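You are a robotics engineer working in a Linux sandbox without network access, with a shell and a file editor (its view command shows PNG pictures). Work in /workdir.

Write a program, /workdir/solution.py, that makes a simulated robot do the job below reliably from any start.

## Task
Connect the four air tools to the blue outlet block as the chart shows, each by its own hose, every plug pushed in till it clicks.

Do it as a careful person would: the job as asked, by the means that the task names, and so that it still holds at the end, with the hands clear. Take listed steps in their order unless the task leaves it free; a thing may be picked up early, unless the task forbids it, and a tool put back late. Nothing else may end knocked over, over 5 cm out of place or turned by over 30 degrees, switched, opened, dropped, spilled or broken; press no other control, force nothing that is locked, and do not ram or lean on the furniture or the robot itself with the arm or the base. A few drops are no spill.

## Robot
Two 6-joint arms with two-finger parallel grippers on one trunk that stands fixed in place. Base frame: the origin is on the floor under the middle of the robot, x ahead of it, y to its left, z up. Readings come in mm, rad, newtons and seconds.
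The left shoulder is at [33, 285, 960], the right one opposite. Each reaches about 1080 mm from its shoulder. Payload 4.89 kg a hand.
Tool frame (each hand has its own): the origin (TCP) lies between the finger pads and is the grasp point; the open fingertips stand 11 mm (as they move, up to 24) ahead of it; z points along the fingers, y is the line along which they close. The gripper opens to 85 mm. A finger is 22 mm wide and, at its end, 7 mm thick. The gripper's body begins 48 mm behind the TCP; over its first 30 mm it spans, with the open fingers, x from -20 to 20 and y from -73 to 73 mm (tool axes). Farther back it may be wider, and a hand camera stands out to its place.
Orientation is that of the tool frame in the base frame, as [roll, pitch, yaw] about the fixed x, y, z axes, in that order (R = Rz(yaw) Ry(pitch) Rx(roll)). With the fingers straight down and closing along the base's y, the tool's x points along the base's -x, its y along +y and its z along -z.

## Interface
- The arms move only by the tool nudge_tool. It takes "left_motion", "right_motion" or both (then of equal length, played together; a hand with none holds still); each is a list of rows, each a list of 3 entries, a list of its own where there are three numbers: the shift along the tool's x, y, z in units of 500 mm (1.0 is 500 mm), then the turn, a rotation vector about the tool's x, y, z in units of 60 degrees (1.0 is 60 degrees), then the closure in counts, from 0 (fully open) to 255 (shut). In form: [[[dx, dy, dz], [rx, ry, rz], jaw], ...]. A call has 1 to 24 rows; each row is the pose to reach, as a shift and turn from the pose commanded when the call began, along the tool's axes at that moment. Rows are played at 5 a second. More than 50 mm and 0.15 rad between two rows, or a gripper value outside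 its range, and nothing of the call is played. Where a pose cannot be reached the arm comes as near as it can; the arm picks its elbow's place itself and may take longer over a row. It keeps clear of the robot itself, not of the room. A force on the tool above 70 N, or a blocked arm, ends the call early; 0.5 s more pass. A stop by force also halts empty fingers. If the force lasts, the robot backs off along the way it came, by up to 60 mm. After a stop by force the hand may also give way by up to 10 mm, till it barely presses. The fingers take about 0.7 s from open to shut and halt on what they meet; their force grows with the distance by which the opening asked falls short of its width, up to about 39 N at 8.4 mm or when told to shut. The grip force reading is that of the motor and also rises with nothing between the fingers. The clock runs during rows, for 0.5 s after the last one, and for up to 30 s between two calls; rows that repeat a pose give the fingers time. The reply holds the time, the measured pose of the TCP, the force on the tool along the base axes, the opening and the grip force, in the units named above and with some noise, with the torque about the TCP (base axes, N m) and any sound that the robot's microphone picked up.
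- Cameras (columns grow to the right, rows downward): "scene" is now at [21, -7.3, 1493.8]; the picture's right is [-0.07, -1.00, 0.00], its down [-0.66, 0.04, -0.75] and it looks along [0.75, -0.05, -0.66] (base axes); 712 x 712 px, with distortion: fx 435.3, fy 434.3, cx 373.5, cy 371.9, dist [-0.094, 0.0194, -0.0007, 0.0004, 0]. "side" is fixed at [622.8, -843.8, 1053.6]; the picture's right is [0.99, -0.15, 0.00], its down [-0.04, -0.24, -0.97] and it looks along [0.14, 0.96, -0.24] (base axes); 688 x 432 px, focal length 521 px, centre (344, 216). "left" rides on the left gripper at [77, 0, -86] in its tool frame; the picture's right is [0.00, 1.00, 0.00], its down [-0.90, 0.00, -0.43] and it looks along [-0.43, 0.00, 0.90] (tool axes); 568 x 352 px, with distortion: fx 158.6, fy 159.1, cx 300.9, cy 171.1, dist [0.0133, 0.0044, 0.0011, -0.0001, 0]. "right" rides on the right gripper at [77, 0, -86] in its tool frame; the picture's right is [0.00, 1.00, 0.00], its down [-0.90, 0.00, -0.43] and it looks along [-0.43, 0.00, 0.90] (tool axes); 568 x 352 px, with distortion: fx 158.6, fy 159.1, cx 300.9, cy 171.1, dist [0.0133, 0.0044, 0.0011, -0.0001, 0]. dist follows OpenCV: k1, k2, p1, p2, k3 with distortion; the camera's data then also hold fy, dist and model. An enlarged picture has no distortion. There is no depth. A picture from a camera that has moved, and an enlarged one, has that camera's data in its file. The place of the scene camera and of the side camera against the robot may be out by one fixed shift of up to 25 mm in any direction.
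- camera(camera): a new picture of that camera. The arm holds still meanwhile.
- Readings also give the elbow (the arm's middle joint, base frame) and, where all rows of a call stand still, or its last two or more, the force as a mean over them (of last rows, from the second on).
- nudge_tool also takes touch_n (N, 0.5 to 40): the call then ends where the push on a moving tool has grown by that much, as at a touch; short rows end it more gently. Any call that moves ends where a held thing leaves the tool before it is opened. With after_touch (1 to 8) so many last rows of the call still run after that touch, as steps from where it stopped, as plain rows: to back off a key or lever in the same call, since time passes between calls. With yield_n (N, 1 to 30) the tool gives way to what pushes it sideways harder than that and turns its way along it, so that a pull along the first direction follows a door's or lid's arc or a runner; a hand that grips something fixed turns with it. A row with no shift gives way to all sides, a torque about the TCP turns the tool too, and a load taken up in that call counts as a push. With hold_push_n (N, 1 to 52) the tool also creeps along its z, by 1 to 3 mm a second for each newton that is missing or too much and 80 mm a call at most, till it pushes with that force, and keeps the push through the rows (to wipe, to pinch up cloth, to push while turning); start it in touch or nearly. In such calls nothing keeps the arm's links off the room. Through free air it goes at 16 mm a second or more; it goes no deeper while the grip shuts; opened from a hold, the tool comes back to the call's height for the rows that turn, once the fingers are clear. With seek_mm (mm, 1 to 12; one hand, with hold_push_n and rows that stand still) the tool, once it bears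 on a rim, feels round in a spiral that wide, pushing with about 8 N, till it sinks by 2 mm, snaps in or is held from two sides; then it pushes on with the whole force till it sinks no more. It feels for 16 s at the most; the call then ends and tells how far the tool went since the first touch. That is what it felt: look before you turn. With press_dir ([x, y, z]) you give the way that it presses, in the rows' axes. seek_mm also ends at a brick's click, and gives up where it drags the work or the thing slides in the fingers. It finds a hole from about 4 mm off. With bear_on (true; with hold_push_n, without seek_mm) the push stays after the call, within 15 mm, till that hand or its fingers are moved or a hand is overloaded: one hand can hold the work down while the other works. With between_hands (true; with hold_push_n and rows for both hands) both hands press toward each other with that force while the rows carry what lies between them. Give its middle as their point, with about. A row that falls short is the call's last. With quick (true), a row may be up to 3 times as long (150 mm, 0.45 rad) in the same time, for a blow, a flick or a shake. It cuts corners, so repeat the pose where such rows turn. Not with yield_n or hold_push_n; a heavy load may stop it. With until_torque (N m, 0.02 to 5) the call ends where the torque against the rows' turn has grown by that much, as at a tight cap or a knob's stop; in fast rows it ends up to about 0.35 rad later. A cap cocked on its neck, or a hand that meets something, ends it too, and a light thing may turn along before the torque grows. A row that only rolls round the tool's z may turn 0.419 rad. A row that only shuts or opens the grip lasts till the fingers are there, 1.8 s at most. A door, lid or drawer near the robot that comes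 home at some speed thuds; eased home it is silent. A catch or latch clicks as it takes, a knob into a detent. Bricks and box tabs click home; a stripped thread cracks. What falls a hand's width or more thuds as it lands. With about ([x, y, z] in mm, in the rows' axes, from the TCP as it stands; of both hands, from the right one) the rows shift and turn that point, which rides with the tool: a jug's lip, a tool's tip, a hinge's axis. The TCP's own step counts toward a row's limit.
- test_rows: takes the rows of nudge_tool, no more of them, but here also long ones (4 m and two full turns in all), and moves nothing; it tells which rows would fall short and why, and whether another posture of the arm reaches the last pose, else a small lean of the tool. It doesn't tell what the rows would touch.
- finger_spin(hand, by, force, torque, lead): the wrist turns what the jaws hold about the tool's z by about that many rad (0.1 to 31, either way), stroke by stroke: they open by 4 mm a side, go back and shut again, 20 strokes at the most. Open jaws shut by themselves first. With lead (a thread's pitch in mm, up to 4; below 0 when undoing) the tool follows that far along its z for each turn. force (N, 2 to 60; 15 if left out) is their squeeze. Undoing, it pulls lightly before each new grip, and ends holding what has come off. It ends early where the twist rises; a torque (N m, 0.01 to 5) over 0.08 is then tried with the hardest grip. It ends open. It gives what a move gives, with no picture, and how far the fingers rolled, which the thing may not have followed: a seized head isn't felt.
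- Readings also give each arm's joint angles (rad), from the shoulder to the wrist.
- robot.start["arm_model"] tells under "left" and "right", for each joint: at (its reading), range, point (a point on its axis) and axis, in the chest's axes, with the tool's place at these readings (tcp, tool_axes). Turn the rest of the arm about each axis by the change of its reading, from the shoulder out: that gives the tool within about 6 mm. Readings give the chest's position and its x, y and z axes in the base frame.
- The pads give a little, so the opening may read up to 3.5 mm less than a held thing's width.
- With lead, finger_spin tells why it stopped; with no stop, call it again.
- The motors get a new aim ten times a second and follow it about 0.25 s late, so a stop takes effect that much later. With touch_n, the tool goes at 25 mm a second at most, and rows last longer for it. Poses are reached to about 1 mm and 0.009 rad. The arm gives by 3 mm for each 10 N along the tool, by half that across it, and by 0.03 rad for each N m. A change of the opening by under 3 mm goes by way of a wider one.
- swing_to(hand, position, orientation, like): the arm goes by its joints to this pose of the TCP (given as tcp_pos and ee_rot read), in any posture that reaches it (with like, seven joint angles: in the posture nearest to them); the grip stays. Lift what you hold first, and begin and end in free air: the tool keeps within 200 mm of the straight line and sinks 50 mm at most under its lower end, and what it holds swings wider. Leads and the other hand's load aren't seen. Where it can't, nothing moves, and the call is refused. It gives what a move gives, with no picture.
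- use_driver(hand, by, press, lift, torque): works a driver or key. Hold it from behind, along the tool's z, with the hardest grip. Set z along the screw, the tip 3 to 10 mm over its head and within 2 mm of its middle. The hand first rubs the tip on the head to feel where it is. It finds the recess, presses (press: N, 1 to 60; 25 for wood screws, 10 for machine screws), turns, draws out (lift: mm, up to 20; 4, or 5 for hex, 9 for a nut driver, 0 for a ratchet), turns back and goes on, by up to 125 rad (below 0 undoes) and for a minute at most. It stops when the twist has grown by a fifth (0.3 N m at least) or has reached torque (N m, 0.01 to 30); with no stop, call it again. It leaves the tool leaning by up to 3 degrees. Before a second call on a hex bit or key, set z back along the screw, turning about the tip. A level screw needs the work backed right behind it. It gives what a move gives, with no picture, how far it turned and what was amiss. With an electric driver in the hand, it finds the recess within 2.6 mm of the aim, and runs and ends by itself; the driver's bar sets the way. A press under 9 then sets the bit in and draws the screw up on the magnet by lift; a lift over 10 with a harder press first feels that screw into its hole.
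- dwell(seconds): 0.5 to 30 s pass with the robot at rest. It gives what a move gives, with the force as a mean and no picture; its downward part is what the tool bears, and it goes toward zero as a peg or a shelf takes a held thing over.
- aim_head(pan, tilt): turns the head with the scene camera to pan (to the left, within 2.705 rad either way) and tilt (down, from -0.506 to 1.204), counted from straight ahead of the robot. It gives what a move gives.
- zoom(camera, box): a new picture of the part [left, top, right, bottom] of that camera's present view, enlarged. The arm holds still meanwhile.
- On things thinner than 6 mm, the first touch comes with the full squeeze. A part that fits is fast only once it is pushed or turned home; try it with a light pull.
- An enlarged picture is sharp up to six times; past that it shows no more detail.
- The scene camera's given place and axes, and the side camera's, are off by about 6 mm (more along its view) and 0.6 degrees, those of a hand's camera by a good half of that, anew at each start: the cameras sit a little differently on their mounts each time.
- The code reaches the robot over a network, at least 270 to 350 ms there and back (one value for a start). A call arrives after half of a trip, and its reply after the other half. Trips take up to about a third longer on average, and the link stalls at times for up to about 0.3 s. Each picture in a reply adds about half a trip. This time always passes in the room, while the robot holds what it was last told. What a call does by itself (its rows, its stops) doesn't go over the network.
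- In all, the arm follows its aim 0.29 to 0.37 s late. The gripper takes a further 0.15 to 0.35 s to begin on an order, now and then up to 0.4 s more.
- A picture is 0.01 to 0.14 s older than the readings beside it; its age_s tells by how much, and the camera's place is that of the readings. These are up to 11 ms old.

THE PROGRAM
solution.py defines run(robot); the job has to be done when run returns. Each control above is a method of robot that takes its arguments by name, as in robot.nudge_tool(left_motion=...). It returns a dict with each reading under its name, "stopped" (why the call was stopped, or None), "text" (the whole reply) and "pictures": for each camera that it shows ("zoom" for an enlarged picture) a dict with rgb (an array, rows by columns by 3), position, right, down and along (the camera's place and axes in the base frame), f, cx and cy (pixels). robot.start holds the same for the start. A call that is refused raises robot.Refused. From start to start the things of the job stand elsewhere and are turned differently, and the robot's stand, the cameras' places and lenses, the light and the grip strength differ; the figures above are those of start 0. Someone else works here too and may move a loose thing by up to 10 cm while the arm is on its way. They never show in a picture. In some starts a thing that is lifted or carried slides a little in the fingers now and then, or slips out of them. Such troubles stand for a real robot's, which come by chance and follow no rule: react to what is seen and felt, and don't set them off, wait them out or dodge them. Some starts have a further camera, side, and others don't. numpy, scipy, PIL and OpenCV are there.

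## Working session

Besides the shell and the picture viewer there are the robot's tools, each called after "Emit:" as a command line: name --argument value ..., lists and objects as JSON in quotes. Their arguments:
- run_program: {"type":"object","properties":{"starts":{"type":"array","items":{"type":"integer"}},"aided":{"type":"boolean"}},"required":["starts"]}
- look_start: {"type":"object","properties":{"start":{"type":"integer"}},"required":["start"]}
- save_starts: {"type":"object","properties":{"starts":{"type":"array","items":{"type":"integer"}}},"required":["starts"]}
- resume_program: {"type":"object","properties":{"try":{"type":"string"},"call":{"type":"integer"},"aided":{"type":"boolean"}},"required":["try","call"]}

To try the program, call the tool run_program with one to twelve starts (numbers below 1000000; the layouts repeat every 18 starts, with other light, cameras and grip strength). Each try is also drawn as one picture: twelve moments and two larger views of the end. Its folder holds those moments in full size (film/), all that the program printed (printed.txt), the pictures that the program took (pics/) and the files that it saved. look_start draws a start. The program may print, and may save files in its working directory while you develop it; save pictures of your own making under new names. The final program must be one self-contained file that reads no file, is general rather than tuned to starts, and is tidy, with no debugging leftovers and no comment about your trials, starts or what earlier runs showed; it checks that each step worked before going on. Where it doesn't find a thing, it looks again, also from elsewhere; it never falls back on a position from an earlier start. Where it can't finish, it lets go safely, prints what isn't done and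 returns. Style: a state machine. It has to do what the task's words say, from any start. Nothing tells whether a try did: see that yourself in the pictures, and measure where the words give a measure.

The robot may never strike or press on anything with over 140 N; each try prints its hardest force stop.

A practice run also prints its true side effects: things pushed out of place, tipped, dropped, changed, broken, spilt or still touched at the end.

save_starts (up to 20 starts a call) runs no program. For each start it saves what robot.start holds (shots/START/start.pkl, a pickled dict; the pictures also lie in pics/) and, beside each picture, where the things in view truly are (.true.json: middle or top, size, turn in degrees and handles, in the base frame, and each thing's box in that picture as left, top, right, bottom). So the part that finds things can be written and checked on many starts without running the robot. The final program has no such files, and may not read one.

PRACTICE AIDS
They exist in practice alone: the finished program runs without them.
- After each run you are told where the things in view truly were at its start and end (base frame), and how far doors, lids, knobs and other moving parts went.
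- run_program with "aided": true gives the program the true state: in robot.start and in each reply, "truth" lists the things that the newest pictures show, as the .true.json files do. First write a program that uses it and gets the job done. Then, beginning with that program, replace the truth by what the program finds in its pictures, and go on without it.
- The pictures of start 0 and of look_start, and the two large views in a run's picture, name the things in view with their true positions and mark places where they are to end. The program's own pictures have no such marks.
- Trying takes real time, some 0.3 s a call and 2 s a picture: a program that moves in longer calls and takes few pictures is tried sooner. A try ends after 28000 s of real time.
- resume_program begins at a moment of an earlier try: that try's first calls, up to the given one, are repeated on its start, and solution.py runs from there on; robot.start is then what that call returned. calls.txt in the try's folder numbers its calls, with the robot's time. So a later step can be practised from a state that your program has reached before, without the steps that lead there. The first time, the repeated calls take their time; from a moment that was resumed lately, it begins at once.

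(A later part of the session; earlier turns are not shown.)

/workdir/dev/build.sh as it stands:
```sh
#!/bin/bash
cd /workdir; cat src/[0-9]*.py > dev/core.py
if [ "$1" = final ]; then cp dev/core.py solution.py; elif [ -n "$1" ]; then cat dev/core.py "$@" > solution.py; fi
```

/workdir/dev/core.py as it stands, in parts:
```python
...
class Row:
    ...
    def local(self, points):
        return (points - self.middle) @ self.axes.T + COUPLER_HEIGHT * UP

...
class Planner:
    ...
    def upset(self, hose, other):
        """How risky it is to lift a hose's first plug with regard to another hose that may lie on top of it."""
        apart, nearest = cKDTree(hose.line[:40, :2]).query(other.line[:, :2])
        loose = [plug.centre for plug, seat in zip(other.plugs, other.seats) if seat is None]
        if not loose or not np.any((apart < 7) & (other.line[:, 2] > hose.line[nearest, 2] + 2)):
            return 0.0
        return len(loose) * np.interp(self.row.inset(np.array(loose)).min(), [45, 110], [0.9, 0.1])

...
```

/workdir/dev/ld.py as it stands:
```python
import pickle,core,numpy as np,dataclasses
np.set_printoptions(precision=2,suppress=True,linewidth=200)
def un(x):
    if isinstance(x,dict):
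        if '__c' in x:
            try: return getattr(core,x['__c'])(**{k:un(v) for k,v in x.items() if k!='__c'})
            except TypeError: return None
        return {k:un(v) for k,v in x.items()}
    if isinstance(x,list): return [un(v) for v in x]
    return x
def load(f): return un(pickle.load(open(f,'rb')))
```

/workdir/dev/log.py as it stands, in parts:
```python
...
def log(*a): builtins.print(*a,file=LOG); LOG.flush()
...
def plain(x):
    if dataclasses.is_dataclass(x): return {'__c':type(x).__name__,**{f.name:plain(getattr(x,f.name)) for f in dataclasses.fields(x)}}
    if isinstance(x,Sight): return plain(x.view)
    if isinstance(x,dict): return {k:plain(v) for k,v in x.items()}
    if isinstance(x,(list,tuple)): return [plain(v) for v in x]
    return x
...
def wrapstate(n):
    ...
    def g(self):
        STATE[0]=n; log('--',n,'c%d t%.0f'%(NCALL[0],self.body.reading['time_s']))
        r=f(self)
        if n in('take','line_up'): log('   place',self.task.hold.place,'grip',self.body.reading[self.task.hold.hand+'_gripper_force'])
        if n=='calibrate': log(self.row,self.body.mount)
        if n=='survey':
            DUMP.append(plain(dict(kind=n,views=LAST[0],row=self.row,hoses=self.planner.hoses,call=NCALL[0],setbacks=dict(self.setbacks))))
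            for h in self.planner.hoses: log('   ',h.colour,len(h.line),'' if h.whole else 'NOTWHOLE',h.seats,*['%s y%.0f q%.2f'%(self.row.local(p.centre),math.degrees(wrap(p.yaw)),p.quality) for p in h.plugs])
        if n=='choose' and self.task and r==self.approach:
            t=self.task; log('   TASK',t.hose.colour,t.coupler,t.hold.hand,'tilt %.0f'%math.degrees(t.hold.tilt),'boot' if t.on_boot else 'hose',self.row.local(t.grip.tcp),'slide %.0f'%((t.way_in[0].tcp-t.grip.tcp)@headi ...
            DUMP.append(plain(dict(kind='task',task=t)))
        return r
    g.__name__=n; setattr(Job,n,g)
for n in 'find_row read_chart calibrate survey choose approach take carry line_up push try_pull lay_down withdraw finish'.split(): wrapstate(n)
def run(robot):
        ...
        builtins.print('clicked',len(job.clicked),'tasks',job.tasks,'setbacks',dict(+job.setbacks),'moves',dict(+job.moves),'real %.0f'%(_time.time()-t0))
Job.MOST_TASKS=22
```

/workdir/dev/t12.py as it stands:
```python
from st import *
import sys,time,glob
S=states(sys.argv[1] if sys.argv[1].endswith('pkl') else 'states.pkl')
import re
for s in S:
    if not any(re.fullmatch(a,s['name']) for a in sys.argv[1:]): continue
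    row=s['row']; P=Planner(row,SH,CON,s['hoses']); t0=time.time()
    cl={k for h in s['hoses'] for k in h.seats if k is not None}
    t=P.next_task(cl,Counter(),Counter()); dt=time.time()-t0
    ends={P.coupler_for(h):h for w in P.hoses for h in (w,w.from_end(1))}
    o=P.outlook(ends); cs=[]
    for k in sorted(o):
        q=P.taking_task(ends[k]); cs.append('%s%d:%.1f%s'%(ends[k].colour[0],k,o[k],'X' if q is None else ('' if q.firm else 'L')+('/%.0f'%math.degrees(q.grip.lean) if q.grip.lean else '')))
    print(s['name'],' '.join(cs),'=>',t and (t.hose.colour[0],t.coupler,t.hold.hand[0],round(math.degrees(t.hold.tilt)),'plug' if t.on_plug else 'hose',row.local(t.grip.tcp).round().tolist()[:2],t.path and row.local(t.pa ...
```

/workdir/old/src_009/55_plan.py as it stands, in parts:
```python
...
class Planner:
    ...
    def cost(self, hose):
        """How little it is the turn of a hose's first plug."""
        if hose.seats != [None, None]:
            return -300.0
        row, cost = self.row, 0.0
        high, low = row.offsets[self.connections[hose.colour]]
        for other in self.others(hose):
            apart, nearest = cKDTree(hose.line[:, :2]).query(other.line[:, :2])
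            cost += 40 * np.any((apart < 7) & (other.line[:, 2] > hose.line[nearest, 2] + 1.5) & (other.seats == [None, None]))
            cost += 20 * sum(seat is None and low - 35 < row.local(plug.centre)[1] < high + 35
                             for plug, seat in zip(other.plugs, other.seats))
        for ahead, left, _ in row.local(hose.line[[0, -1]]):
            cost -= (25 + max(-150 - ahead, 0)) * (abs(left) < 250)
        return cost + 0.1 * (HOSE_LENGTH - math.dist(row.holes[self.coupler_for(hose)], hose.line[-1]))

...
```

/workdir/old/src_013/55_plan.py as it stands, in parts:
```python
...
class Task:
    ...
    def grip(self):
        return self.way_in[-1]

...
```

```bash
cd /workdir; python - <<'E'
p=open('src/55_plan.py').read()
p=p.replace("cKDTree(hose.line[:40, :2]).query(other.line[:, :2])","cKDTree(hose.line[:, :2]).query(other.line[:, :2])")
open('src/55_plan.py','w').write(p)
l=open('dev/log.py').read()
a=l.index("            t=self.task; log('   TASK'"); z=l.index("            DUMP.append(plain(dict(kind='task'")
l=l[:a]+'''            t=self.task; log('   TASK',t.hose.colour,t.coupler,t.hold.hand,'tilt %.0f lean %.0f'%(math.degrees(t.hold.tilt),math.degrees(t.grip.lean)),('firm' if t.firm else 'light') if t.on_plug else 'hose','place',t.hold.place,self.row.local(t.grip.tcp),'INMOUTH' if t.in_mouth else '',('DRAW to %s'%self.row.local(t.path[-1].tcp)) if t.path else '')
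'''+l[z:]
l=l.replace("take carry line_up","take set_aside carry line_up").replace("Job.MOST_TASKS=22","Job.MOST_TASKS=24")
l=l.replace("        if n=='calibrate'","        if n=='set_aside': log('   >> aside to',self.row.local(self.task.path[-1].tcp))\n        if n=='calibrate'")
open('dev/log.py','w').write(l)
E
cd dev; ./build.sh dev/log.py; OMP_NUM_THREADS=1 python t12.py '13.34:0' '12.2[356]:.*' | cut -c1-200; python -m pyflakes core.py 2>/dev/null | head
```

```text
12.23:0 r0:3.2/-15 y1:2.4 g2:2.3L r3:2.4 b4:2.1 y5:1.9L/30 g6:1.7 b7:2.5/15 => ('g', 6, 'r', 0, 'plug', [-170.0, -304.0], None) 0.2s
12.23:1 r0:4.0/-15 y1:3.8 g2:3.5L r3:3.8 y5:3.3L/30 g6:3.8 b7:2.5X => ('b', 7, 'r', 0, 'hose', [-201.0, -301.0], [-171.0, -331.0]) 0.3s
12.23:2 r0:3.9/-15 y1:4.1 r3:3.7 y5:3.8L/30 g6:3.7L b7:2.9L/30 => ('b', 7, 'r', 0, 'plug', [-201.0, -329.0], None) 0.1s
12.23:3 r0:3.8/-15 y1:4.1 r3:3.7 y5:3.7L/30 g6:3.6 b7:2.9L/30 => ('b', 7, 'r', 0, 'plug', [-198.0, -336.0], None) 0.1s
12.23:4 r0:3.8/-15 y1:4.1 r3:3.7 y5:3.8L/30 g6:3.6 b7:2.9L/30 => ('b', 7, 'r', 0, 'plug', [-201.0, -329.0], None) 0.1s
12.23:5 r0:3.5/-15 y1:4.1 r3:3.5 y5:3.9L/30 g6:4.2 b7:2.7L/30 => ('b', 7, 'r', 0, 'plug', [-198.0, -336.0], None) 0.1s
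12.23:6 r0:3.6/-15 r3:3.2 y5:4.0L/30 g6:4.2 b7:2.8L/30 => ('b', 7, 'r', 0, 'plug', [-201.0, -329.0], None) 0.0s
12.23:7 r0:3.4 r3:3.2 y5:3.9L/15 g6:4.2 b7:2.7L/30 => ('b', 7, 'r', 0, 'plug', [-201.0, -329.0], None) 0.0s
12.23:8 r3:2.7/15 y5:4.3/15 g6:3.3 b7:2.1L/30 => ('b', 7, 'r', 0, 'plug', [-198.0, -335.0], None) 0.0s
12.23:9 r3:3.5/15 y5:5.1X g6:2.7 b7:2.0L/30 => ('b', 7, 'r', 0, 'plug', [-199.0, -335.0], None) 0.0s
12.23:10 r3:2.2/15 y5:3.9X b7:1.3 => ('b', 7, 'r', 0, 'plug', [-191.0, -323.0], None) 0.0s
12.23:11 r3:1.4/15 y5:3.0X => ('r', 3, 'l', 0, 'plug', [-38.0, -72.0], None) 0.0s
12.23:12 r3:2.1X y5:2.1X => ('y', 5, 'l', 0, 'hose', [-146.0, 164.0], [-72.0, 104.0]) 0.1s
12.23:13 r3:2.0X y5:2.0X => ('r', 3, 'l', 0, 'hose', [-230.0, 220.0], [-50.0, 370.0]) 0.2s
12.23:14 y1:2.8X r3:2.8X y5:6.3 => ('r', 3, 'l', 0, 'hose', [-156.0, 229.0], [-81.0, 304.0]) 0.3s
12.23:15 y1:2.8X r3:2.9X y5:6.3 => ('y', 1, 'l', 0, 'hose', [-227.0, 156.0], [-107.0, -9.0]) 0.2s
12.23:16 y1:2.0X r3:2.0X => ('y', 1, 'l', 0, 'hose', [-122.0, -57.0], [-47.0, -117.0]) 0.3s
12.23:17 y1:2.0X r3:2.0X => ('y', 1, 'l', 0, 'hose', [-190.0, -36.0], [-70.0, 8.0]) 0.2s
12.23:18 y1:2.0X r3:2.0X => ('y', 1, 'l', 0, 'hose', [-203.0, -7.0], [-143.0, 53.0]) 0.3s
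12.23:19 y1:2.0X r3:1.3X => ('r', 3, 'l', 0, 'hose', [-155.0, 228.0], [-80.0, 137.0]) 0.2s
12.23:20 y1:2.0X r3:2.0X => ('y', 1, 'l', 0, 'hose', [-210.0, -5.0], [-150.0, 55.0]) 0.3s
12.23:21 y1:2.6X r3:1.2X => ('r', 3, 'l', 0, 'hose', [-184.0, 186.0], [-4.0, 351.0]) 0.2s
12.23:22 y1:2.5X r3:1.5X => ('r', 3, 'l', 0, 'hose', [-140.0, 186.0], [-66.0, 126.0]) 0.4s
12.23:23 y1:3.5X r3:2.4X => ('r', 3, 'l', 0, 'hose', [-195.0, 186.0], [-15.0, 366.0]) 0.1s
12.23:24 y1:2.0X r3:2.0X => ('r', 3, 'l', 0, 'hose', [-149.0, 316.0], [-89.0, 361.0]) 0.9s
12.25:0 r0:2.1 y1:1.6L/-30 g2:2.9 r3:2.0L/30 b4:0.8 y5:1.3 g6:2.6 b7:2.3/15 => ('b', 4, 'l', 0, 'plug', [-179.0, 161.0], None) 0.2s
12.25:1 r0:4.9 y1:1.9L/-30 g2:2.6 r3:3.9L/30 y5:2.2L g6:3.3L/15 b7:2.7L/22 => ('y', 1, 'l', 0, 'plug', [-25.0, 105.0], None) 0.2s
12.25:2 r0:6.6 y1:4.2L/-30 g2:4.9 r3:5.4L/30 b4:4.6 y5:4.6 g6:5.0 b7:2.2 => ('b', 7, 'r', 0, 'plug', [-77.0, -453.0], None) 0.2s
12.25:3 r0:7.7 y1:4.8L/-30 g2:4.8 r3:6.5L/30 y5:4.9 g6:5.6L/30 b7:1.9 => ('b', 7, 'r', 0, 'plug', [-91.0, -422.0], None) 0.2s
12.25:4 r0:5.6 y1:5.8L/-30 r3:4.9L/30 y5:5.4 g6:4.5/15 b7:2.0 => ('b', 7, 'r', 0, 'plug', [-91.0, -422.0], None) 0.1s
12.25:5 y1:5.7L/-30 r3:6.8L/30 y5:5.6 g6:5.1L/22 b7:2.6 => ('b', 7, 'r', 0, 'plug', [-91.0, -422.0], None) 0.1s
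12.25:6 y1:6.2X r3:12.6L/22 y5:7.4 g6:12.8L b7:8.6X => ('y', 1, 'r', 0, 'hose', [-227.0, -264.0], [-47.0, -128.0]) 0.2s
12.25:7 y1:5.8X r3:12.3L/22 y5:7.4 g6:12.3L b7:8.4X => ('y', 1, 'r', 0, 'hose', [-229.0, -246.0], [-64.0, -125.0]) 0.2s
12.25:8 y1:9.8X r3:9.9 y5:4.9 g6:12.7L b7:6.8 => ('y', 5, 'r', 0, 'plug', [-76.0, -523.0], None) 0.0s
12.25:9 y1:6.4X r3:6.2 y5:3.6 g6:9.8L b7:7.8/-15 => ('y', 5, 'r', 0, 'plug', [-80.0, -515.0], None) 0.0s
12.25:10 y1:3.8L r3:4.0 g6:5.2L b7:3.0 => ('b', 7, 'r', 0, 'plug', [-116.0, -379.0], None) 0.0s
12.25:11 y1:3.4X r3:3.1 g6:4.6X b7:2.7 => ('b', 7, 'r', 0, 'plug', [-90.0, -339.0], None) 0.0s
12.25:12 y1:4.3X r3:4.1 g6:5.3X b7:3.6 => ('b', 7, 'r', 0, 'plug', [-91.0, -339.0], None) 0.0s
12.25:13 y1:3.0X r3:2.6 g6:3.2 b7:2.6 => ('r', 3, 'r', 0, 'plug', [-75.0, -144.0], None) 0.0s
12.25:14 y1:2.3X g6:2.2 b7:1.9 => ('b', 7, 'r', 0, 'plug', [-80.0, -269.0], None) 0.0s
12.25:15 y1:2.3X b7:1.8 => ('b', 7, 'r', 0, 'plug', [-78.0, -267.0], None) 0.0s
12.25:16 y1:2.4X => ('y', 1, 'l', 0, 'hose', [-164.0, -33.0], [-119.0, -92.0]) 0.2s
12.25:17 y1:1.9X => ('y', 1, 'r', 0, 'hose', [-211.0, -112.0], [-151.0, -186.0]) 0.3s
12.25:18 y1:2.8X => None 0.1s
12.25:19 y1:2.1X => ('y', 1, 'r', 0, 'hose', [-92.0, -240.0], [-152.0, -315.0]) 0.2s
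12.25:20 y1:0.0 => ('y', 1, 'l', 0, 'plug', [-212.0, 177.0], None) 0.0s
12.26:0 r0:3.5X y1:3.9/-15 g2:1.6 r3:2.2/15 b4:1.3 y5:1.2 g6:2.0 b7:3.6X => ('y', 5, 'r', 0, 'plug', [-0.0, -288.0], None) 0.2s
12.26:1 r0:4.0X y1:4.3/-15 r3:3.2/15 b4:2.2 y5:2.1 g6:2.5 b7:4.5X => ('y', 5, 'r', 0, 'plug', [-0.0, -288.0], None) 0.1s
12.26:2 r0:2.8X y1:2.0/-15 r3:2.1/15 y5:1.4 g6:2.0 b7:3.4L/15 => ('y', 5, 'r', 0, 'plug', [-0.0, -288.0], None) 0.1s
12.26:3 r0:3.3X y1:1.9L/-30 r3:1.9/15 g6:2.2 b7:2.5L/15 => ('r', 3, 'r', 0, 'plug', [-51.0, -248.0], None) 0.0s
12.26:4 r0:2.3X y1:1.3 r3:1.6/15 g6:1.7 b7:2.0L/15 => ('y', 1, 'l', 0, 'plug', [-65.0, 261.0], None) 0.0s
12.26:5 r0:1.8X r3:1.2/15 g6:1.7 b7:1.9L/15 => ('r', 3, 'r', 0, 'plug', [-51.0, -248.0], None) 0.0s
12.26:6 r0:7.4 r3:4.6 g6:4.5 b7:6.6L => ('g', 6, 'r', 0, 'plug', [-221.0, -301.0], None) 0.0s
12.26:7 r3:6.0X g6:3.4 b7:5.7 => ('g', 6, 'r', 0, 'plug', [-220.0, -289.0], None) 0.0s
12.26:8 r3:4.9L g6:3.1 => ('g', 6, 'r', 0, 'plug', [-220.0, -287.0], None) 0.0s
12.26:9 g6:0.0X => ('g', 6, 'r', 0, 'hose', [-221.0, -74.0], [-147.0, -149.0]) 0.2s
12.26:10 g6:0.0X => ('g', 6, 'r', 0, 'hose', [-209.0, -63.0], [-134.0, -124.0]) 0.2s
12.26:11 g6:0.0X => ('g', 6, 'l', 0, 'hose', [-192.0, -43.0], [-72.0, -88.0]) 0.2s
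12.26:12 g6:0.0X => ('g', 6, 'l', 0, 'hose', [-192.0, -43.0], [-57.0, -103.0]) 0.2s
12.26:13 g6:0.0X => ('g', 6, 'l', 0, 'hose', [-191.0, -46.0], [-71.0, -92.0]) 0.1s
12.26:14 g6:0.0X => ('g', 6, 'l', 0, 'hose', [-199.0, -48.0], [-64.0, -108.0]) 0.1s
12.26:15 g6:0.0X => ('g', 6, 'l', 0, 'hose', [-196.0, -14.0], [-76.0, -89.0]) 0.1s
12.26:16 g6:0.0X => ('g', 6, 'l', 0, 'hose', [-199.0, -14.0], [-79.0, -89.0]) 0.2s
12.26:17 g6:0.0X => ('g', 6, 'l', 0, 'hose', [-196.0, -14.0], [-76.0, -90.0]) 0.1s
12.26:18 g6:0.0X => ('g', 6, 'l', 0, 'hose', [-183.0, -14.0], [-63.0, -75.0]) 0.1s
12.26:19 g6:0.0X => ('g', 6, 'l', 0, 'hose', [-107.0, 60.0], [-107.0, 120.0]) 0.1s
12.26:20 g6:0.0X => ('g', 6, 'l', 0, 'hose', [-182.0, -34.0], [-47.0, -109.0]) 0.1s
12.26:21 g6:0.0X => ('g', 6, 'l', 0, 'hose', [-190.0, -23.0], [-70.0, -98.0]) 0.1s
12.26:22 g6:0.0X => ('g', 6, 'l', 0, 'hose', [-188.0, -23.0], [-68.0, -128.0]) 0.1s
12.26:23 g6:0.0X => ('g', 6, 'l', 0, 'hose', [-183.0, -10.0], [-63.0, -70.0]) 0.1s
12.26:24 g6:0.0X => ('g', 6, 'l', 0, 'hose', [-182.0, -10.0], [-122.0, 5.0]) 0.1s
12.26:25 g2:2.4 g6:0.9X => ('g', 6, 'l', 0, 'hose', [-181.0, 20.0], [-121.0, -25.0]) 0.3s
12.26:26 g2:4.3X g6:2.3 => ('g', 6, 'l', 0, 'plug', [-97.0, 108.0], None) 0.0s
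12.26:27 g2:2.4X g6:1.0 => ('g', 6, 'l', 0, 'plug', [-95.0, 86.0], None) 0.0s
13.34:0 r0:3.4 y1:2.3 g2:1.9 r3:1.5L/30 b4:2.9 y5:2.0X g6:2.7 b7:3.6L/-30 => ('r', 3, 'r', 0, 'plug', [-27.0, -186.0], None) 0.2s
```

Emit:
run_program --starts '[41,43,44,46,51,52,36,37,38,39,58,48]'

```text
start 41: the program ran to its end; ended at 979 s after 501 calls; force stops 0; side effects: none; picture: runs/014_start41/film.png
truly, at the start (base frame, mm): yellow air hose middle [788.0, 164.0, 744.0]; yellow plug middle [726.0, 395.0, 747.0], turned 170.0 degrees; yellow plug middle [877.0, -57.0, 748.0], turned -56.0 degrees; blue air hose middle [701.0, 54.0, 743.0]; blue plug middle [705.0, 294.0, 747.0], turned 30.0 degrees; blue plug middle [697.0, -186.0, 747.0], turned 101.0 degrees; red air hose middle [839.0, 11.0, 743.0]; red plug middle [840.0, 250.0, 747.0], turned -154.0 degrees; red plug middle [845.0, -228.0, 747.0], turned -154.0 degrees; green air hose middle [733.0, -13.0, 743.0]; green plug middle [753.0, 226.0, 747.0], turned 121.0 degrees; green plug middle [712.0, -252.0, 747.0], turned 120.0 degrees
truly, at the end (base frame, mm): yellow air hose middle [760.0, 113.0, 761.0]; yellow plug middle [870.0, 220.0, 785.0], turned -120.0 degrees; yellow plug middle [871.0, -15.0, 785.0], turned 143.0 degrees; blue air hose middle [760.0, -47.0, 768.0]; blue plug middle [870.0, 35.0, 784.0], turned -76.0 degrees; blue plug middle [871.0, -165.0, 785.0], turned 124.0 degrees; red air hose middle [758.0, 188.0, 761.0]; red plug middle [871.0, 285.0, 785.0], turned 88.0 degrees; red plug middle [802.0, 68.0, 757.0], turned 57.0 degrees; green air hose middle [777.0, 27.0, 778.0]; green plug middle [871.0, 135.0, 784.0], turned 87.0 degrees; green plug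 middle [870.0, -99.0, 785.0], turned -92.0 degrees; clamp flange middle [848.0, -650.0, 861.0], turned -90.0 degrees; clogged brush middle [848.0, -650.0, 844.0], turned -90.0 degrees
clicked 7 tasks 24 setbacks {3: 4, 4: 1} moves {5: 2, 3: 5, 6: 2} real 1326

start 43: the program ran to its end; ended at 632 s after 334 calls; force stops 0; side effects: none; picture: runs/014_start43/film.png
truly, at the start (base frame, mm): yellow air hose middle [783.0, -81.0, 744.0]; yellow plug middle [818.0, 155.0, 747.0], turned -99.0 degrees; yellow plug middle [758.0, -319.0, 747.0], turned 177.0 degrees; blue air hose middle [704.0, -6.0, 744.0]; blue plug middle [653.0, 227.0, 747.0], turned 13.0 degrees; blue plug middle [751.0, -240.0, 747.0], turned -170.0 degrees; red air hose middle [763.0, 169.0, 743.0]; red plug middle [698.0, 398.0, 747.0], turned -7.0 degrees; red plug middle [834.0, -60.0, 747.0], turned -110.0 degrees; green air hose middle [720.0, 95.0, 744.0]; green plug middle [761.0, 331.0, 747.0], turned -104.0 degrees; green plug middle [696.0, -144.0, 747.0], turned 16.0 degrees; scrap tray middle [838.0, -450.0, 755.0], turned -90.0 degrees
truly, at the end (base frame, mm): yellow air hose middle [707.0, 104.0, 764.0]; yellow plug middle [821.0, 220.0, 785.0], turned -117.0 degrees; yellow plug middle [821.0, -15.0, 784.0], turned -141.0 degrees; blue air hose middle [717.0, -30.0, 762.0]; blue plug middle [821.0, 35.0, 785.0], turned 51.0 degrees; blue plug middle [821.0, -165.0, 785.0], turned -91.0 degrees; red air hose middle [709.0, 170.0, 760.0]; red plug middle [821.0, 285.0, 785.0], turned 74.0 degrees; red plug middle [821.0, 85.0, 785.0], turned 154.0 degrees; green air hose middle [708.0, 17.0, 762.0]; green plug middle [821.0, 135.0,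 785.0], turned -134.0 degrees; green plug middle [821.0, -100.0, 784.0], turned -171.0 degrees; clamp flange middle [798.0, -650.0, 861.0], turned -90.0 degrees; clogged brush middle [798.0, -650.0, 844.0], turned -90.0 degrees; scrap tray middle [838.0, -450.0, 755.0], turned -90.0 degrees
clicked 8 tasks 15 setbacks {2: 1, 3: 1} moves {1: 1, 3: 3, 5: 1} real 803

start 44: the program ran to its end; ended at 710 s after 387 calls; force stops 0; side effects: none; picture: runs/014_start44/film.png
truly, at the start (base frame, mm): yellow air hose middle [760.0, 2.0, 744.0]; yellow plug middle [738.0, 240.0, 747.0], turned 174.0 degrees; yellow plug middle [782.0, -236.0, 747.0], turned -4.0 degrees; blue air hose middle [722.0, 163.0, 743.0]; blue plug middle [728.0, 402.0, 747.0], turned -13.0 degrees; blue plug middle [752.0, -70.0, 748.0], turned -68.0 degrees; red air hose middle [758.0, 43.0, 743.0]; red plug middle [776.0, 281.0, 747.0], turned -154.0 degrees; red plug middle [737.0, -195.0, 747.0], turned 175.0 degrees; green air hose middle [627.0, 87.0, 743.0]; green plug middle [613.0, 327.0, 747.0], turned 149.0 degrees; green plug middle [641.0, -152.0, 747.0], turned 139.0 degrees
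truly, at the end (base frame, mm): yellow air hose middle [660.0, 112.0, 763.0]; yellow plug middle [770.0, 221.0, 785.0], turned 84.0 degrees; yellow plug middle [771.0, -15.0, 785.0], turned 122.0 degrees; blue air hose middle [663.0, -34.0, 781.0]; blue plug middle [771.0, 35.0, 785.0], turned 72.0 degrees; blue plug middle [771.0, -165.0, 785.0], turned -90.0 degrees; red air hose middle [662.0, 164.0, 762.0]; red plug middle [771.0, 285.0, 784.0], turned -21.0 degrees; red plug middle [770.0, 85.0, 786.0], turned 85.0 degrees; green air hose middle [657.0, 17.0, 762.0]; green plug middle [771.0, 135.0, 784.0], turned -28.0 degrees; green plug middle [770.0, -100.0, 784.0], turned -156.0 degrees; clamp flange middle [748.0, -650.0, 861.0], turned -90.0 degrees; clogged brush middle [748.0, -650.0, 844.0], turned -90.0 degrees; scrap tray middle [788.0, -450.0, 755.0], turned -90.0 degrees
clicked 8 tasks 17 setbacks {4: 1, 7: 1} moves {0: 1, 7: 5} real 916

start 46: the program ran to its end; ended at 499 s after 276 calls; force stops 0; side effects: none; picture: runs/014_start46/film.png
truly, at the start (base frame, mm): yellow air hose middle [749.0, -79.0, 744.0]; yellow plug middle [698.0, 152.0, 747.0], turned -71.0 degrees; yellow plug middle [804.0, -310.0, 747.0], turned -11.0 degrees; blue air hose middle [755.0, 24.0, 744.0]; blue plug middle [719.0, 259.0, 747.0], turned 177.0 degrees; blue plug middle [813.0, -207.0, 747.0], turned 12.0 degrees; red air hose middle [736.0, -92.0, 748.0]; red plug middle [761.0, 147.0, 747.0], turned -9.0 degrees; red plug middle [706.0, -330.0, 747.0], turned 174.0 degrees; green air hose middle [730.0, 54.0, 743.0]; green plug middle [777.0, 288.0, 747.0], turned -139.0 degrees; green plug middle [688.0, -181.0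, 747.0], turned 157.0 degrees
truly, at the end (base frame, mm): yellow air hose middle [707.0, 1.0, 764.0]; yellow plug middle [821.0, 119.0, 785.0], turned -86.0 degrees; yellow plug middle [821.0, -115.0, 785.0], turned -172.0 degrees; blue air hose middle [708.0, -157.0, 761.0]; blue plug middle [821.0, -65.0, 785.0], turned -87.0 degrees; blue plug middle [821.0, -265.0, 785.0], turned -154.0 degrees; red air hose middle [705.0, 81.0, 761.0]; red plug middle [821.0, 185.0, 785.0], turned -89.0 degrees; red plug middle [821.0, -15.0, 785.0], turned -90.0 degrees; green air hose middle [708.0, -85.0, 761.0]; green plug middle [821.0, 35.0, 785.0], turned -26.0 degrees; green plug middle [820.0, -200.0, 784.0], turned -148.0 degrees; clamp flange middle [798.0, -750.0, 861.0], turned -90.0 degrees; scrap tray middle [838.0, -550.0, 755.0], turned -90.0 degrees; clogged brush middle [798.0, -750.0, 844.0], turned -90.0 degrees
clicked 8 tasks 10 setbacks {} moves {7: 1, 4: 1} real 669

start 51: the program ran to its end; ended at 592 s after 312 calls; force stops 0; side effects: none; picture: runs/014_start51/film.png
truly, at the start (base frame, mm): yellow air hose middle [750.0, -26.0, 744.0]; yellow plug middle [771.0, 213.0, 748.0], turned -98.0 degrees; yellow plug middle [735.0, -265.0, 747.0], turned 73.0 degrees; blue air hose middle [639.0, -76.0, 743.0]; blue plug middle [585.0, 156.0, 747.0], turned 11.0 degrees; blue plug middle [698.0, -308.0, 747.0], turned 15.0 degrees; red air hose middle [762.0, 107.0, 743.0]; red plug middle [762.0, 346.0, 747.0], turned -113.0 degrees; red plug middle [762.0, -133.0, 747.0], turned -127.0 degrees; green air hose middle [644.0, 59.0, 748.0]; green plug middle [624.0, 298.0, 747.0], turned -173.0 degrees; green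 plug middle [655.0, -181.0, 747.0], turned -1.0 degrees; scrap tray middle [788.0, -450.0, 755.0], turned -90.0 degrees; clamp flange middle [748.0, -650.0, 861.0], turned -90.0 degrees
truly, at the end (base frame, mm): yellow air hose middle [671.0, 97.0, 767.0]; yellow plug middle [771.0, 219.0, 785.0], turned -87.0 degrees; yellow plug middle [770.0, -14.0, 786.0], turned 21.0 degrees; blue air hose middle [677.0, -14.0, 766.0]; blue plug middle [771.0, 35.0, 785.0], turned -59.0 degrees; blue plug middle [770.0, -164.0, 785.0], turned -141.0 degrees; red air hose middle [664.0, 160.0, 761.0]; red plug middle [771.0, 285.0, 784.0], turned -36.0 degrees; red plug middle [771.0, 84.0, 785.0], turned 114.0 degrees; green air hose middle [666.0, 32.0, 772.0]; green plug middle [770.0, 135.0, 786.0], turned 89.0 degrees; green plug middle [770.0, -100.0, 784.0], turned 89.0 degrees; clamp flange middle [748.0, -650.0, 861.0], turned -90.0 degrees; clogged brush middle [748.0, -650.0, 844.0], turned -90.0 degrees; scrap tray middle [788.0, -450.0, 755.0], turned -90.0 degrees
clicked 8 tasks 14 setbacks {} moves {3: 4, 1: 2} real 789

start 52: the program ran to its end; ended at 447 s after 243 calls; force stops 0; side effects: none; picture: runs/014_start52/film.png
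truly, at the start (base frame, mm): yellow air hose middle [766.0, 139.0, 743.0]; yellow plug middle [766.0, 378.0, 747.0], turned 91.0 degrees; yellow plug middle [770.0, -101.0, 747.0], turned 4.0 degrees; blue air hose middle [695.0, 106.0, 746.0]; blue plug middle [697.0, 344.0, 747.0], turned 177.0 degrees; blue plug middle [757.0, -120.0, 747.0], turned 27.0 degrees; red air hose middle [866.0, 121.0, 743.0]; red plug middle [865.0, 361.0, 747.0], turned 118.0 degrees; red plug middle [867.0, -119.0, 747.0], turned 125.0 degrees; green air hose middle [711.0, 16.0, 746.0]; green plug middle [743.0, 254.0, 747.0], turned 173.0 degrees; green plug middle [692.0, -222.0, 747.0], turned -3.0 degrees
truly, at the end (base frame, mm): yellow air hose middle [757.0, 105.0, 762.0]; yellow plug middle [870.0, 220.0, 784.0], turned 30.0 degrees; yellow plug middle [870.0, -15.0, 784.0], turned -144.0 degrees; blue air hose middle [754.0, -62.0, 764.0]; blue plug middle [871.0, 35.0, 785.0], turned 89.0 degrees; blue plug middle [870.0, -165.0, 784.0], turned 92.0 degrees; red air hose middle [755.0, 179.0, 759.0]; red plug middle [871.0, 285.0, 784.0], turned -16.0 degrees; red plug middle [870.0, 85.0, 784.0], turned 96.0 degrees; green air hose middle [759.0, 15.0, 762.0]; green plug middle [870.0, 135.0, 784.0], turned 70.0 degrees; green plug middle [871.0, -100.0, 785.0], turned 91.0 degrees; clamp flange middle [848.0, -650.0, 861.0], turned -90.0 degrees; clogged brush middle [848.0, -650.0, 844.0], turned -90.0 degrees
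clicked 8 tasks 9 setbacks {} moves {3: 1} real 549

start 36: the program ran to its end; ended at 632 s after 342 calls; force stops 0; side effects: none; picture: runs/014_start36/film.png
truly, at the start (base frame, mm): yellow air hose middle [849.0, -77.0, 743.0]; yellow plug middle [812.0, 159.0, 747.0], turned 72.0 degrees; yellow plug middle [865.0, -316.0, 747.0], turned 56.0 degrees; blue air hose middle [711.0, -135.0, 743.0]; blue plug middle [696.0, 105.0, 747.0], turned 33.0 degrees; blue plug middle [727.0, -374.0, 747.0], turned 107.0 degrees; red air hose middle [861.0, 81.0, 743.0]; red plug middle [834.0, 320.0, 747.0], turned 107.0 degrees; red plug middle [889.0, -157.0, 747.0], turned 114.0 degrees; green air hose middle [788.0, -8.0, 743.0]; green plug middle [729.0, 224.0, 747.0], turned 159.0 degrees; green plug middle [848.0, -241.0, 747.0], turned 143.0 degrees
truly, at the end (base frame, mm): yellow air hose middle [795.0, -54.0, 772.0]; yellow plug middle [870.0, 119.0, 785.0], turned -87.0 degrees; yellow plug middle [870.0, -115.0, 786.0], turned 85.0 degrees; blue air hose middle [768.0, -128.0, 764.0]; blue plug middle [871.0, -65.0, 785.0], turned 88.0 degrees; blue plug middle [870.0, -264.0, 785.0], turned 137.0 degrees; red air hose middle [764.0, 116.0, 766.0]; red plug middle [870.0, 186.0, 785.0], turned -97.0 degrees; red plug middle [871.0, -15.0, 785.0], turned -89.0 degrees; green air hose middle [766.0, -62.0, 761.0]; green plug middle [870.0, 35.0, 786.0], turned 130.0 degrees; green plug middle [871.0, -200.0, 785.0], turned -144.0 degrees
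clicked 8 tasks 15 setbacks {2: 1} moves {3: 2, 6: 2, 1: 1} real 845

start 37: the program ran to its end; ended at 442 s after 246 calls; force stops 0; side effects: none; picture: runs/014_start37/film.png
truly, at the start (base frame, mm): yellow air hose middle [685.0, 102.0, 743.0]; yellow plug middle [680.0, 342.0, 747.0], turned 29.0 degrees; yellow plug middle [690.0, -137.0, 747.0], turned 58.0 degrees; blue air hose middle [608.0, -71.0, 743.0]; blue plug middle [595.0, 168.0, 747.0], turned 53.0 degrees; blue plug middle [622.0, -311.0, 747.0], turned 86.0 degrees; red air hose middle [779.0, 134.0, 743.0]; red plug middle [803.0, 372.0, 747.0], turned 112.0 degrees; red plug middle [755.0, -105.0, 747.0], turned 119.0 degrees; green air hose middle [635.0, 149.0, 743.0]; green plug middle [642.0, 389.0, 747.0], turned 129.0 degrees; green plug middle [628.0, -90.0, 747.0], turned 126.0 degrees; air line chart middle [1002.0, -108.0, 873.0], turned -81.0 degrees
truly, at the end (base frame, mm): yellow air hose middle [658.0, 55.0, 759.0]; yellow plug middle [771.0, 170.0, 784.0], turned -46.0 degrees; yellow plug middle [771.0, -65.0, 785.0], turned -128.0 degrees; blue air hose middle [667.0, -85.0, 763.0]; blue plug middle [770.0, -14.0, 785.0], turned 64.0 degrees; blue plug middle [771.0, -215.0, 785.0], turned -165.0 degrees; red air hose middle [703.0, 126.0, 758.0]; red plug middle [771.0, 235.0, 784.0], turned -91.0 degrees; red plug middle [771.0, 34.0, 785.0], turned 92.0 degrees; green air hose middle [658.0, -34.0, 760.0]; green plug middle [771.0, 85.0, 785.0], turned -44.0 degrees; green plug middle [771.0, -150.0, 784.0], turned -158.0 degrees; clamp flange middle [748.0, -700.0, 861.0], turned -90.0 degrees; clogged brush middle [748.0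, -700.0, 844.0], turned -90.0 degrees; scrap tray middle [788.0, -500.0, 755.0], turned -90.0 degrees
clicked 8 tasks 9 setbacks {} moves {6: 1} real 577

start 38: the program ran to its end; ended at 410 s after 230 calls; force stops 0; side effects: none; picture: runs/014_start38/film.png
truly, at the start (base frame, mm): yellow air hose middle [806.0, 91.0, 748.0]; yellow plug middle [786.0, 330.0, 747.0], turned -175.0 degrees; yellow plug middle [856.0, -142.0, 747.0], turned 16.0 degrees; blue air hose middle [764.0, 129.0, 743.0]; blue plug middle [842.0, 354.0, 747.0], turned -61.0 degrees; blue plug middle [711.0, -104.0, 747.0], turned -45.0 degrees; red air hose middle [845.0, 67.0, 747.0]; red plug middle [888.0, 303.0, 747.0], turned 169.0 degrees; red plug middle [810.0, -171.0, 747.0], turned -11.0 degrees; green air hose middle [708.0, -50.0, 743.0]; green plug middle [733.0, 188.0, 747.0], turned 139.0 degrees; green plug middle [683.0, -289.0, 747.0], turned 129.0 degrees
truly, at the end (base frame, mm): yellow air hose middle [758.0, 51.0, 764.0]; yellow plug middle [871.0, 170.0, 785.0], turned 89.0 degrees; yellow plug middle [870.0, -65.0, 784.0], turned 95.0 degrees; blue air hose middle [756.0, -99.0, 760.0]; blue plug middle [871.0, -15.0, 785.0], turned -74.0 degrees; blue plug middle [871.0, -215.0, 784.0], turned -103.0 degrees; red air hose middle [755.0, 132.0, 761.0]; red plug middle [871.0, 235.0, 785.0], turned 80.0 degrees; red plug middle [870.0, 35.0, 784.0], turned 92.0 degrees; green air hose middle [758.0, -35.0, 763.0]; green plug middle [871.0, 85.0, 784.0], turned -50.0 degrees; green plug middle [871.0, -150.0, 785.0], turned -168.0 degrees; clamp flange middle [848.0, -700.0, 861.0], turned -90.0 degrees
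clicked 8 tasks 8 setbacks {} moves {} real 539

start 39: the program ran to its end; ended at 484 s after 258 calls; force stops 0; side effects: none; picture: runs/014_start39/film.png
truly, at the start (base frame, mm): yellow air hose middle [748.0, -201.0, 744.0]; yellow plug middle [687.0, 30.0, 747.0], turned -164.0 degrees; yellow plug middle [801.0, -435.0, 747.0], turned 16.0 degrees; blue air hose middle [601.0, -171.0, 743.0]; blue plug middle [596.0, 68.0, 747.0], turned 31.0 degrees; blue plug middle [607.0, -411.0, 747.0], turned 105.0 degrees; red air hose middle [781.0, 72.0, 748.0]; red plug middle [846.0, 302.0, 747.0], turned 160.0 degrees; red plug middle [718.0, -159.0, 748.0], turned -26.0 degrees; green air hose middle [735.0, -133.0, 743.0]; green plug middle [745.0, 104.0, 747.0], turned 171.0 degrees; green plug middle [697.0, -369.0, 747.0], turned -176.0 degrees; scrap tray middle [788.0, -600.0, 755.0], turned -90.0 degrees; air line chart middle [1004.0, -101.0, 873.0], turned -101.0 degrees
truly, at the end (base frame, mm): yellow air hose middle [668.0, -71.0, 769.0]; yellow plug middle [771.0, 70.0, 785.0], turned 92.0 degrees; yellow plug middle [770.0, -166.0, 785.0], turned 83.0 degrees; blue air hose middle [667.0, -174.0, 762.0]; blue plug middle [771.0, -115.0, 785.0], turned 52.0 degrees; blue plug middle [770.0, -315.0, 785.0], turned -128.0 degrees; red air hose middle [656.0, 38.0, 764.0]; red plug middle [771.0, 135.0, 784.0], turned 88.0 degrees; red plug middle [771.0, -65.0, 785.0], turned 89.0 degrees; green air hose middle [669.0, -130.0, 761.0]; green plug middle [771.0, -15.0, 785.0], turned 46.0 degrees; green plug middle [770.0, -251.0, 785.0], turned -88.0 degrees; scrap tray middle [788.0, -600.0, 755.0], turned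 -90.0 degrees
clicked 8 tasks 10 setbacks {} moves {2: 1, 3: 1} real 651

start 58: the program ran to its end; ended at 422 s after 233 calls; force stops 0; side effects: none; picture: runs/014_start58/film.png
truly, at the start (base frame, mm): yellow air hose middle [667.0, -78.0, 745.0]; yellow plug middle [643.0, 159.0, 748.0], turned -75.0 degrees; yellow plug middle [653.0, -316.0, 747.0], turned 169.0 degrees; blue air hose middle [636.0, 5.0, 743.0]; blue plug middle [682.0, 241.0, 747.0], turned 69.0 degrees; blue plug middle [599.0, -232.0, 747.0], turned 89.0 degrees; red air hose middle [752.0, 25.0, 743.0]; red plug middle [784.0, 263.0, 747.0], turned 77.0 degrees; red plug middle [735.0, -214.0, 747.0], turned 115.0 degrees; green air hose middle [689.0, -49.0, 744.0]; green plug middle [604.0, 172.0, 747.0], turned -68.0 degrees; green plug middle [722.0, -283.0, 747.0], turned -8.0 degrees; scrap tray middle [788.0, -550.0, 755.0], turned -90.0 degrees; clamp flange middle [748.0, -750.0, 861.0], turned -90.0 degrees; clogged brush middle [748.0, -750.0, 844.0], turned -90.0 degrees; air line chart middle [997.0, 62.0, 873.0], turned -82.0 degrees
truly, at the end (base frame, mm): yellow air hose middle [659.0, 10.0, 761.0]; yellow plug middle [771.0, 120.0, 784.0], turned -45.0 degrees; yellow plug middle [770.0, -115.0, 785.0], turned -124.0 degrees; blue air hose middle [655.0, -161.0, 761.0]; blue plug middle [771.0, -65.0, 784.0], turned 35.0 degrees; blue plug middle [771.0, -265.0, 785.0], turned 168.0 degrees; red air hose middle [655.0, 82.0, 760.0]; red plug middle [771.0, 185.0, 785.0], turned -88.0 degrees; red plug middle [770.0, -15.0, 784.0], turned 94.0 degrees; green air hose middle [658.0, -83.0, 762.0]; green plug middle [771.0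, 35.0, 785.0], turned -69.0 degrees; green plug middle [771.0, -200.0, 784.0], turned -94.0 degrees; clamp flange middle [748.0, -750.0, 861.0], turned -90.0 degrees; scrap tray middle [788.0, -550.0, 755.0], turned -90.0 degrees; clogged brush middle [748.0, -750.0, 844.0], turned -90.0 degrees
clicked 8 tasks 8 setbacks {} moves {} real 548

start 48: the program ran to its end; ended at 414 s after 230 calls; force stops 0; side effects: none; picture: runs/014_start48/film.png
truly, at the start (base frame, mm): yellow air hose middle [773.0, -6.0, 746.0]; yellow plug middle [743.0, 232.0, 747.0], turned 2.0 degrees; yellow plug middle [804.0, -244.0, 747.0], turned -174.0 degrees; blue air hose middle [661.0, 7.0, 747.0]; blue plug middle [636.0, 245.0, 747.0], turned 4.0 degrees; blue plug middle [696.0, -230.0, 747.0], turned -166.0 degrees; red air hose middle [791.0, 75.0, 743.0]; red plug middle [834.0, 310.0, 747.0], turned -59.0 degrees; red plug middle [744.0, -159.0, 747.0], turned -167.0 degrees; green air hose middle [676.0, -13.0, 743.0]; green plug middle [691.0, 226.0, 747.0], turned -176.0 degrees; green plug middle [653.0, -251.0, 747.0], turned 165.0 degrees
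truly, at the end (base frame, mm): yellow air hose middle [726.0, 65.0, 763.0]; yellow plug middle [821.0, 220.0, 784.0], turned -91.0 degrees; yellow plug middle [820.0, -16.0, 785.0], turned -88.0 degrees; blue air hose middle [720.0, -23.0, 767.0]; blue plug middle [820.0, 35.0, 784.0], turned -92.0 degrees; blue plug middle [820.0, -164.0, 785.0], turned -85.0 degrees; red air hose middle [706.0, 182.0, 760.0]; red plug middle [821.0, 285.0, 784.0], turned 85.0 degrees; red plug middle [821.0, 85.0, 785.0], turned 156.0 degrees; green air hose middle [711.0, 36.0, 762.0]; green plug middle [821.0, 135.0, 784.0], turned -49.0 degrees; green plug middle [821.0, -100.0, 785.0], turned 176.0 degrees; clamp flange middle [798.0, -650.0, 861.0], turned -90.0 degrees; clogged brush middle [798.0, -650.0, 844.0], turned -90.0 degrees; scrap tray middle [838.0, -450.0, 755.0], turned -90.0 degrees
clicked 8 tasks 8 setbacks {} moves {} real 543
```

```bash
cd /workdir/dev; export OMP_NUM_THREADS=1; python top.py 14.41; grep -E "TASK|>>" ../runs/014_start41/log.txt | cut -c1-170
```

```text
>> Couplers for each hose, counted from the left: {'yellow': [1, 5], 'blue': [4, 7], 'red': [0, 3], 'green': [2, 6]}
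   TASK green 6 right tilt 0 lean 0 firm place [-7.  0. 17.] [-170.4 -303.7   24. ]  
>> The green hose has clicked into coupler 6.
   TASK blue 4 left tilt 6 lean 0 firm place [-6.8  0.  18.9] [-177.4  225.6   25.1]  
>> The blue hose has clicked into coupler 4.
   TASK blue 7 right tilt 0 lean 0 firm place [-7.  0. 17.] [-174.6 -316.3   24. ]  
>> The blue hose has clicked into coupler 7.
   TASK green 2 left tilt 0 lean -15 firm place [-12.    0.   20.5] [-142.   185.4   26.8]  
>> The green hose has clicked into coupler 2.
   TASK yellow 5 left tilt 0 lean 0 light place [-7.  0. 17.] [-154.9  328.8   24. ]  DRAW to [-154.8  358.8   24. ]
   TASK yellow 5 right tilt 0 lean 22 light place [ 7.   0.  22.1] [ -27.9 -102.7   27.5]  
   >> aside to [-89.  -86.6  27.4]
   TASK red 0 left tilt 0 lean -15 firm place [-7.   0.  20.5] [-48.2 184.2  26.8]  
>> The red hose has clicked into coupler 0.
   TASK red 3 right tilt 0 lean 15 light place [ 7.   0.  20.5] [ -53.9 -184.5   26.8]  
   >> aside to [-109.9 -187.1   26.4]
   TASK red 3 left tilt 0 lean 0 firm place [-7.  0. 17.] [-113.  -167.6   24. ]  
>> The red hose: the plug didn't snap in.
   TASK blue 4 left tilt 0 lean 0 firm place [-7.  0. 17.] [-22.5 -24.   60.7] INMOUTH 
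>> The blue hose: the fingers didn't close on it alone.
   TASK blue 4 left tilt 0 lean 0 firm place [-7.  0. 17.] [-20.1 -24.9  59.5] INMOUTH 
>> The blue hose has clicked into coupler 4.
   TASK yellow 1 left tilt 0 lean 0 firm place [-7.  0. 17.] [-161.1  374.4   24. ]  
>> The yellow hose has clicked into coupler 1.
   TASK yellow 5 right tilt 6 lean 0 firm place [-11.8   0.   19.4] [ -65.1 -187.8   25.1]  
>> The yellow hose has clicked into coupler 5.
   TASK green 6 left tilt 0 lean 0 hose place [ 0.  0. 21.] [-122.8   52.9   37.9]  DRAW to [-107.6  112.9   37.9]
   TASK red 3 left tilt 0 lean 0 hose place [ 0.  0. 21.] [-114.6  180.8   35.6]  DRAW to [-99.3 270.8  35.6]
   TASK red 0 left tilt 0 lean 0 firm place [-7.  0. 17.] [-22.2 226.3  61.5] INMOUTH 
>> The red hose has clicked into coupler 0.
   TASK green 6 left tilt 0 lean 0 hose place [ 0.  0. 21.] [-117.6   57.5   24. ]  DRAW to [-147.4  102.6   24. ]
   TASK green 2 left tilt 0 lean 0 firm place [-7.  0. 17.] [-22.3  76.4  61.7] INMOUTH 
>> The green hose has clicked into coupler 2.
   TASK green 6 right tilt 12 lean 0 firm place [-6.4  0.  20.7] [-22.3  33.   25.9]  
>> The green hose has clicked into coupler 6.
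   TASK red 3 left tilt 0 lean 0 hose place [ 0.  0. 21.] [-146.4   29.6   24. ]  DRAW to [-131.   149.5   24. ]
   TASK red 3 left tilt 0 lean 15 firm place [-12.    0.   20.5] [-107.9   20.2   41.7]  
>> The red hose: the plug has shifted in the fingers.
   TASK red 3 left tilt 0 lean 0 light place [ 7.  0. 17.] [-62.   13.   39.2]  
>> The red hose: the fingers didn't close on it alone.
   TASK red 3 left tilt 6 lean -15 light place [-13.8   0.   23.1] [-73.4  14.4  45.9]  
   >> aside to [-84.1  44.9  24.9]
   TASK red 3 left tilt 0 lean 0 light place [ 7.  0. 17.] [-61.9  13.4  39.3]  
>> The red hose: the fingers didn't close on it alone.
>> The yellow hose is connected.
>> The blue hose is connected.
>> The red hose is NOT in couplers [3].
>> The green hose is connected.
```

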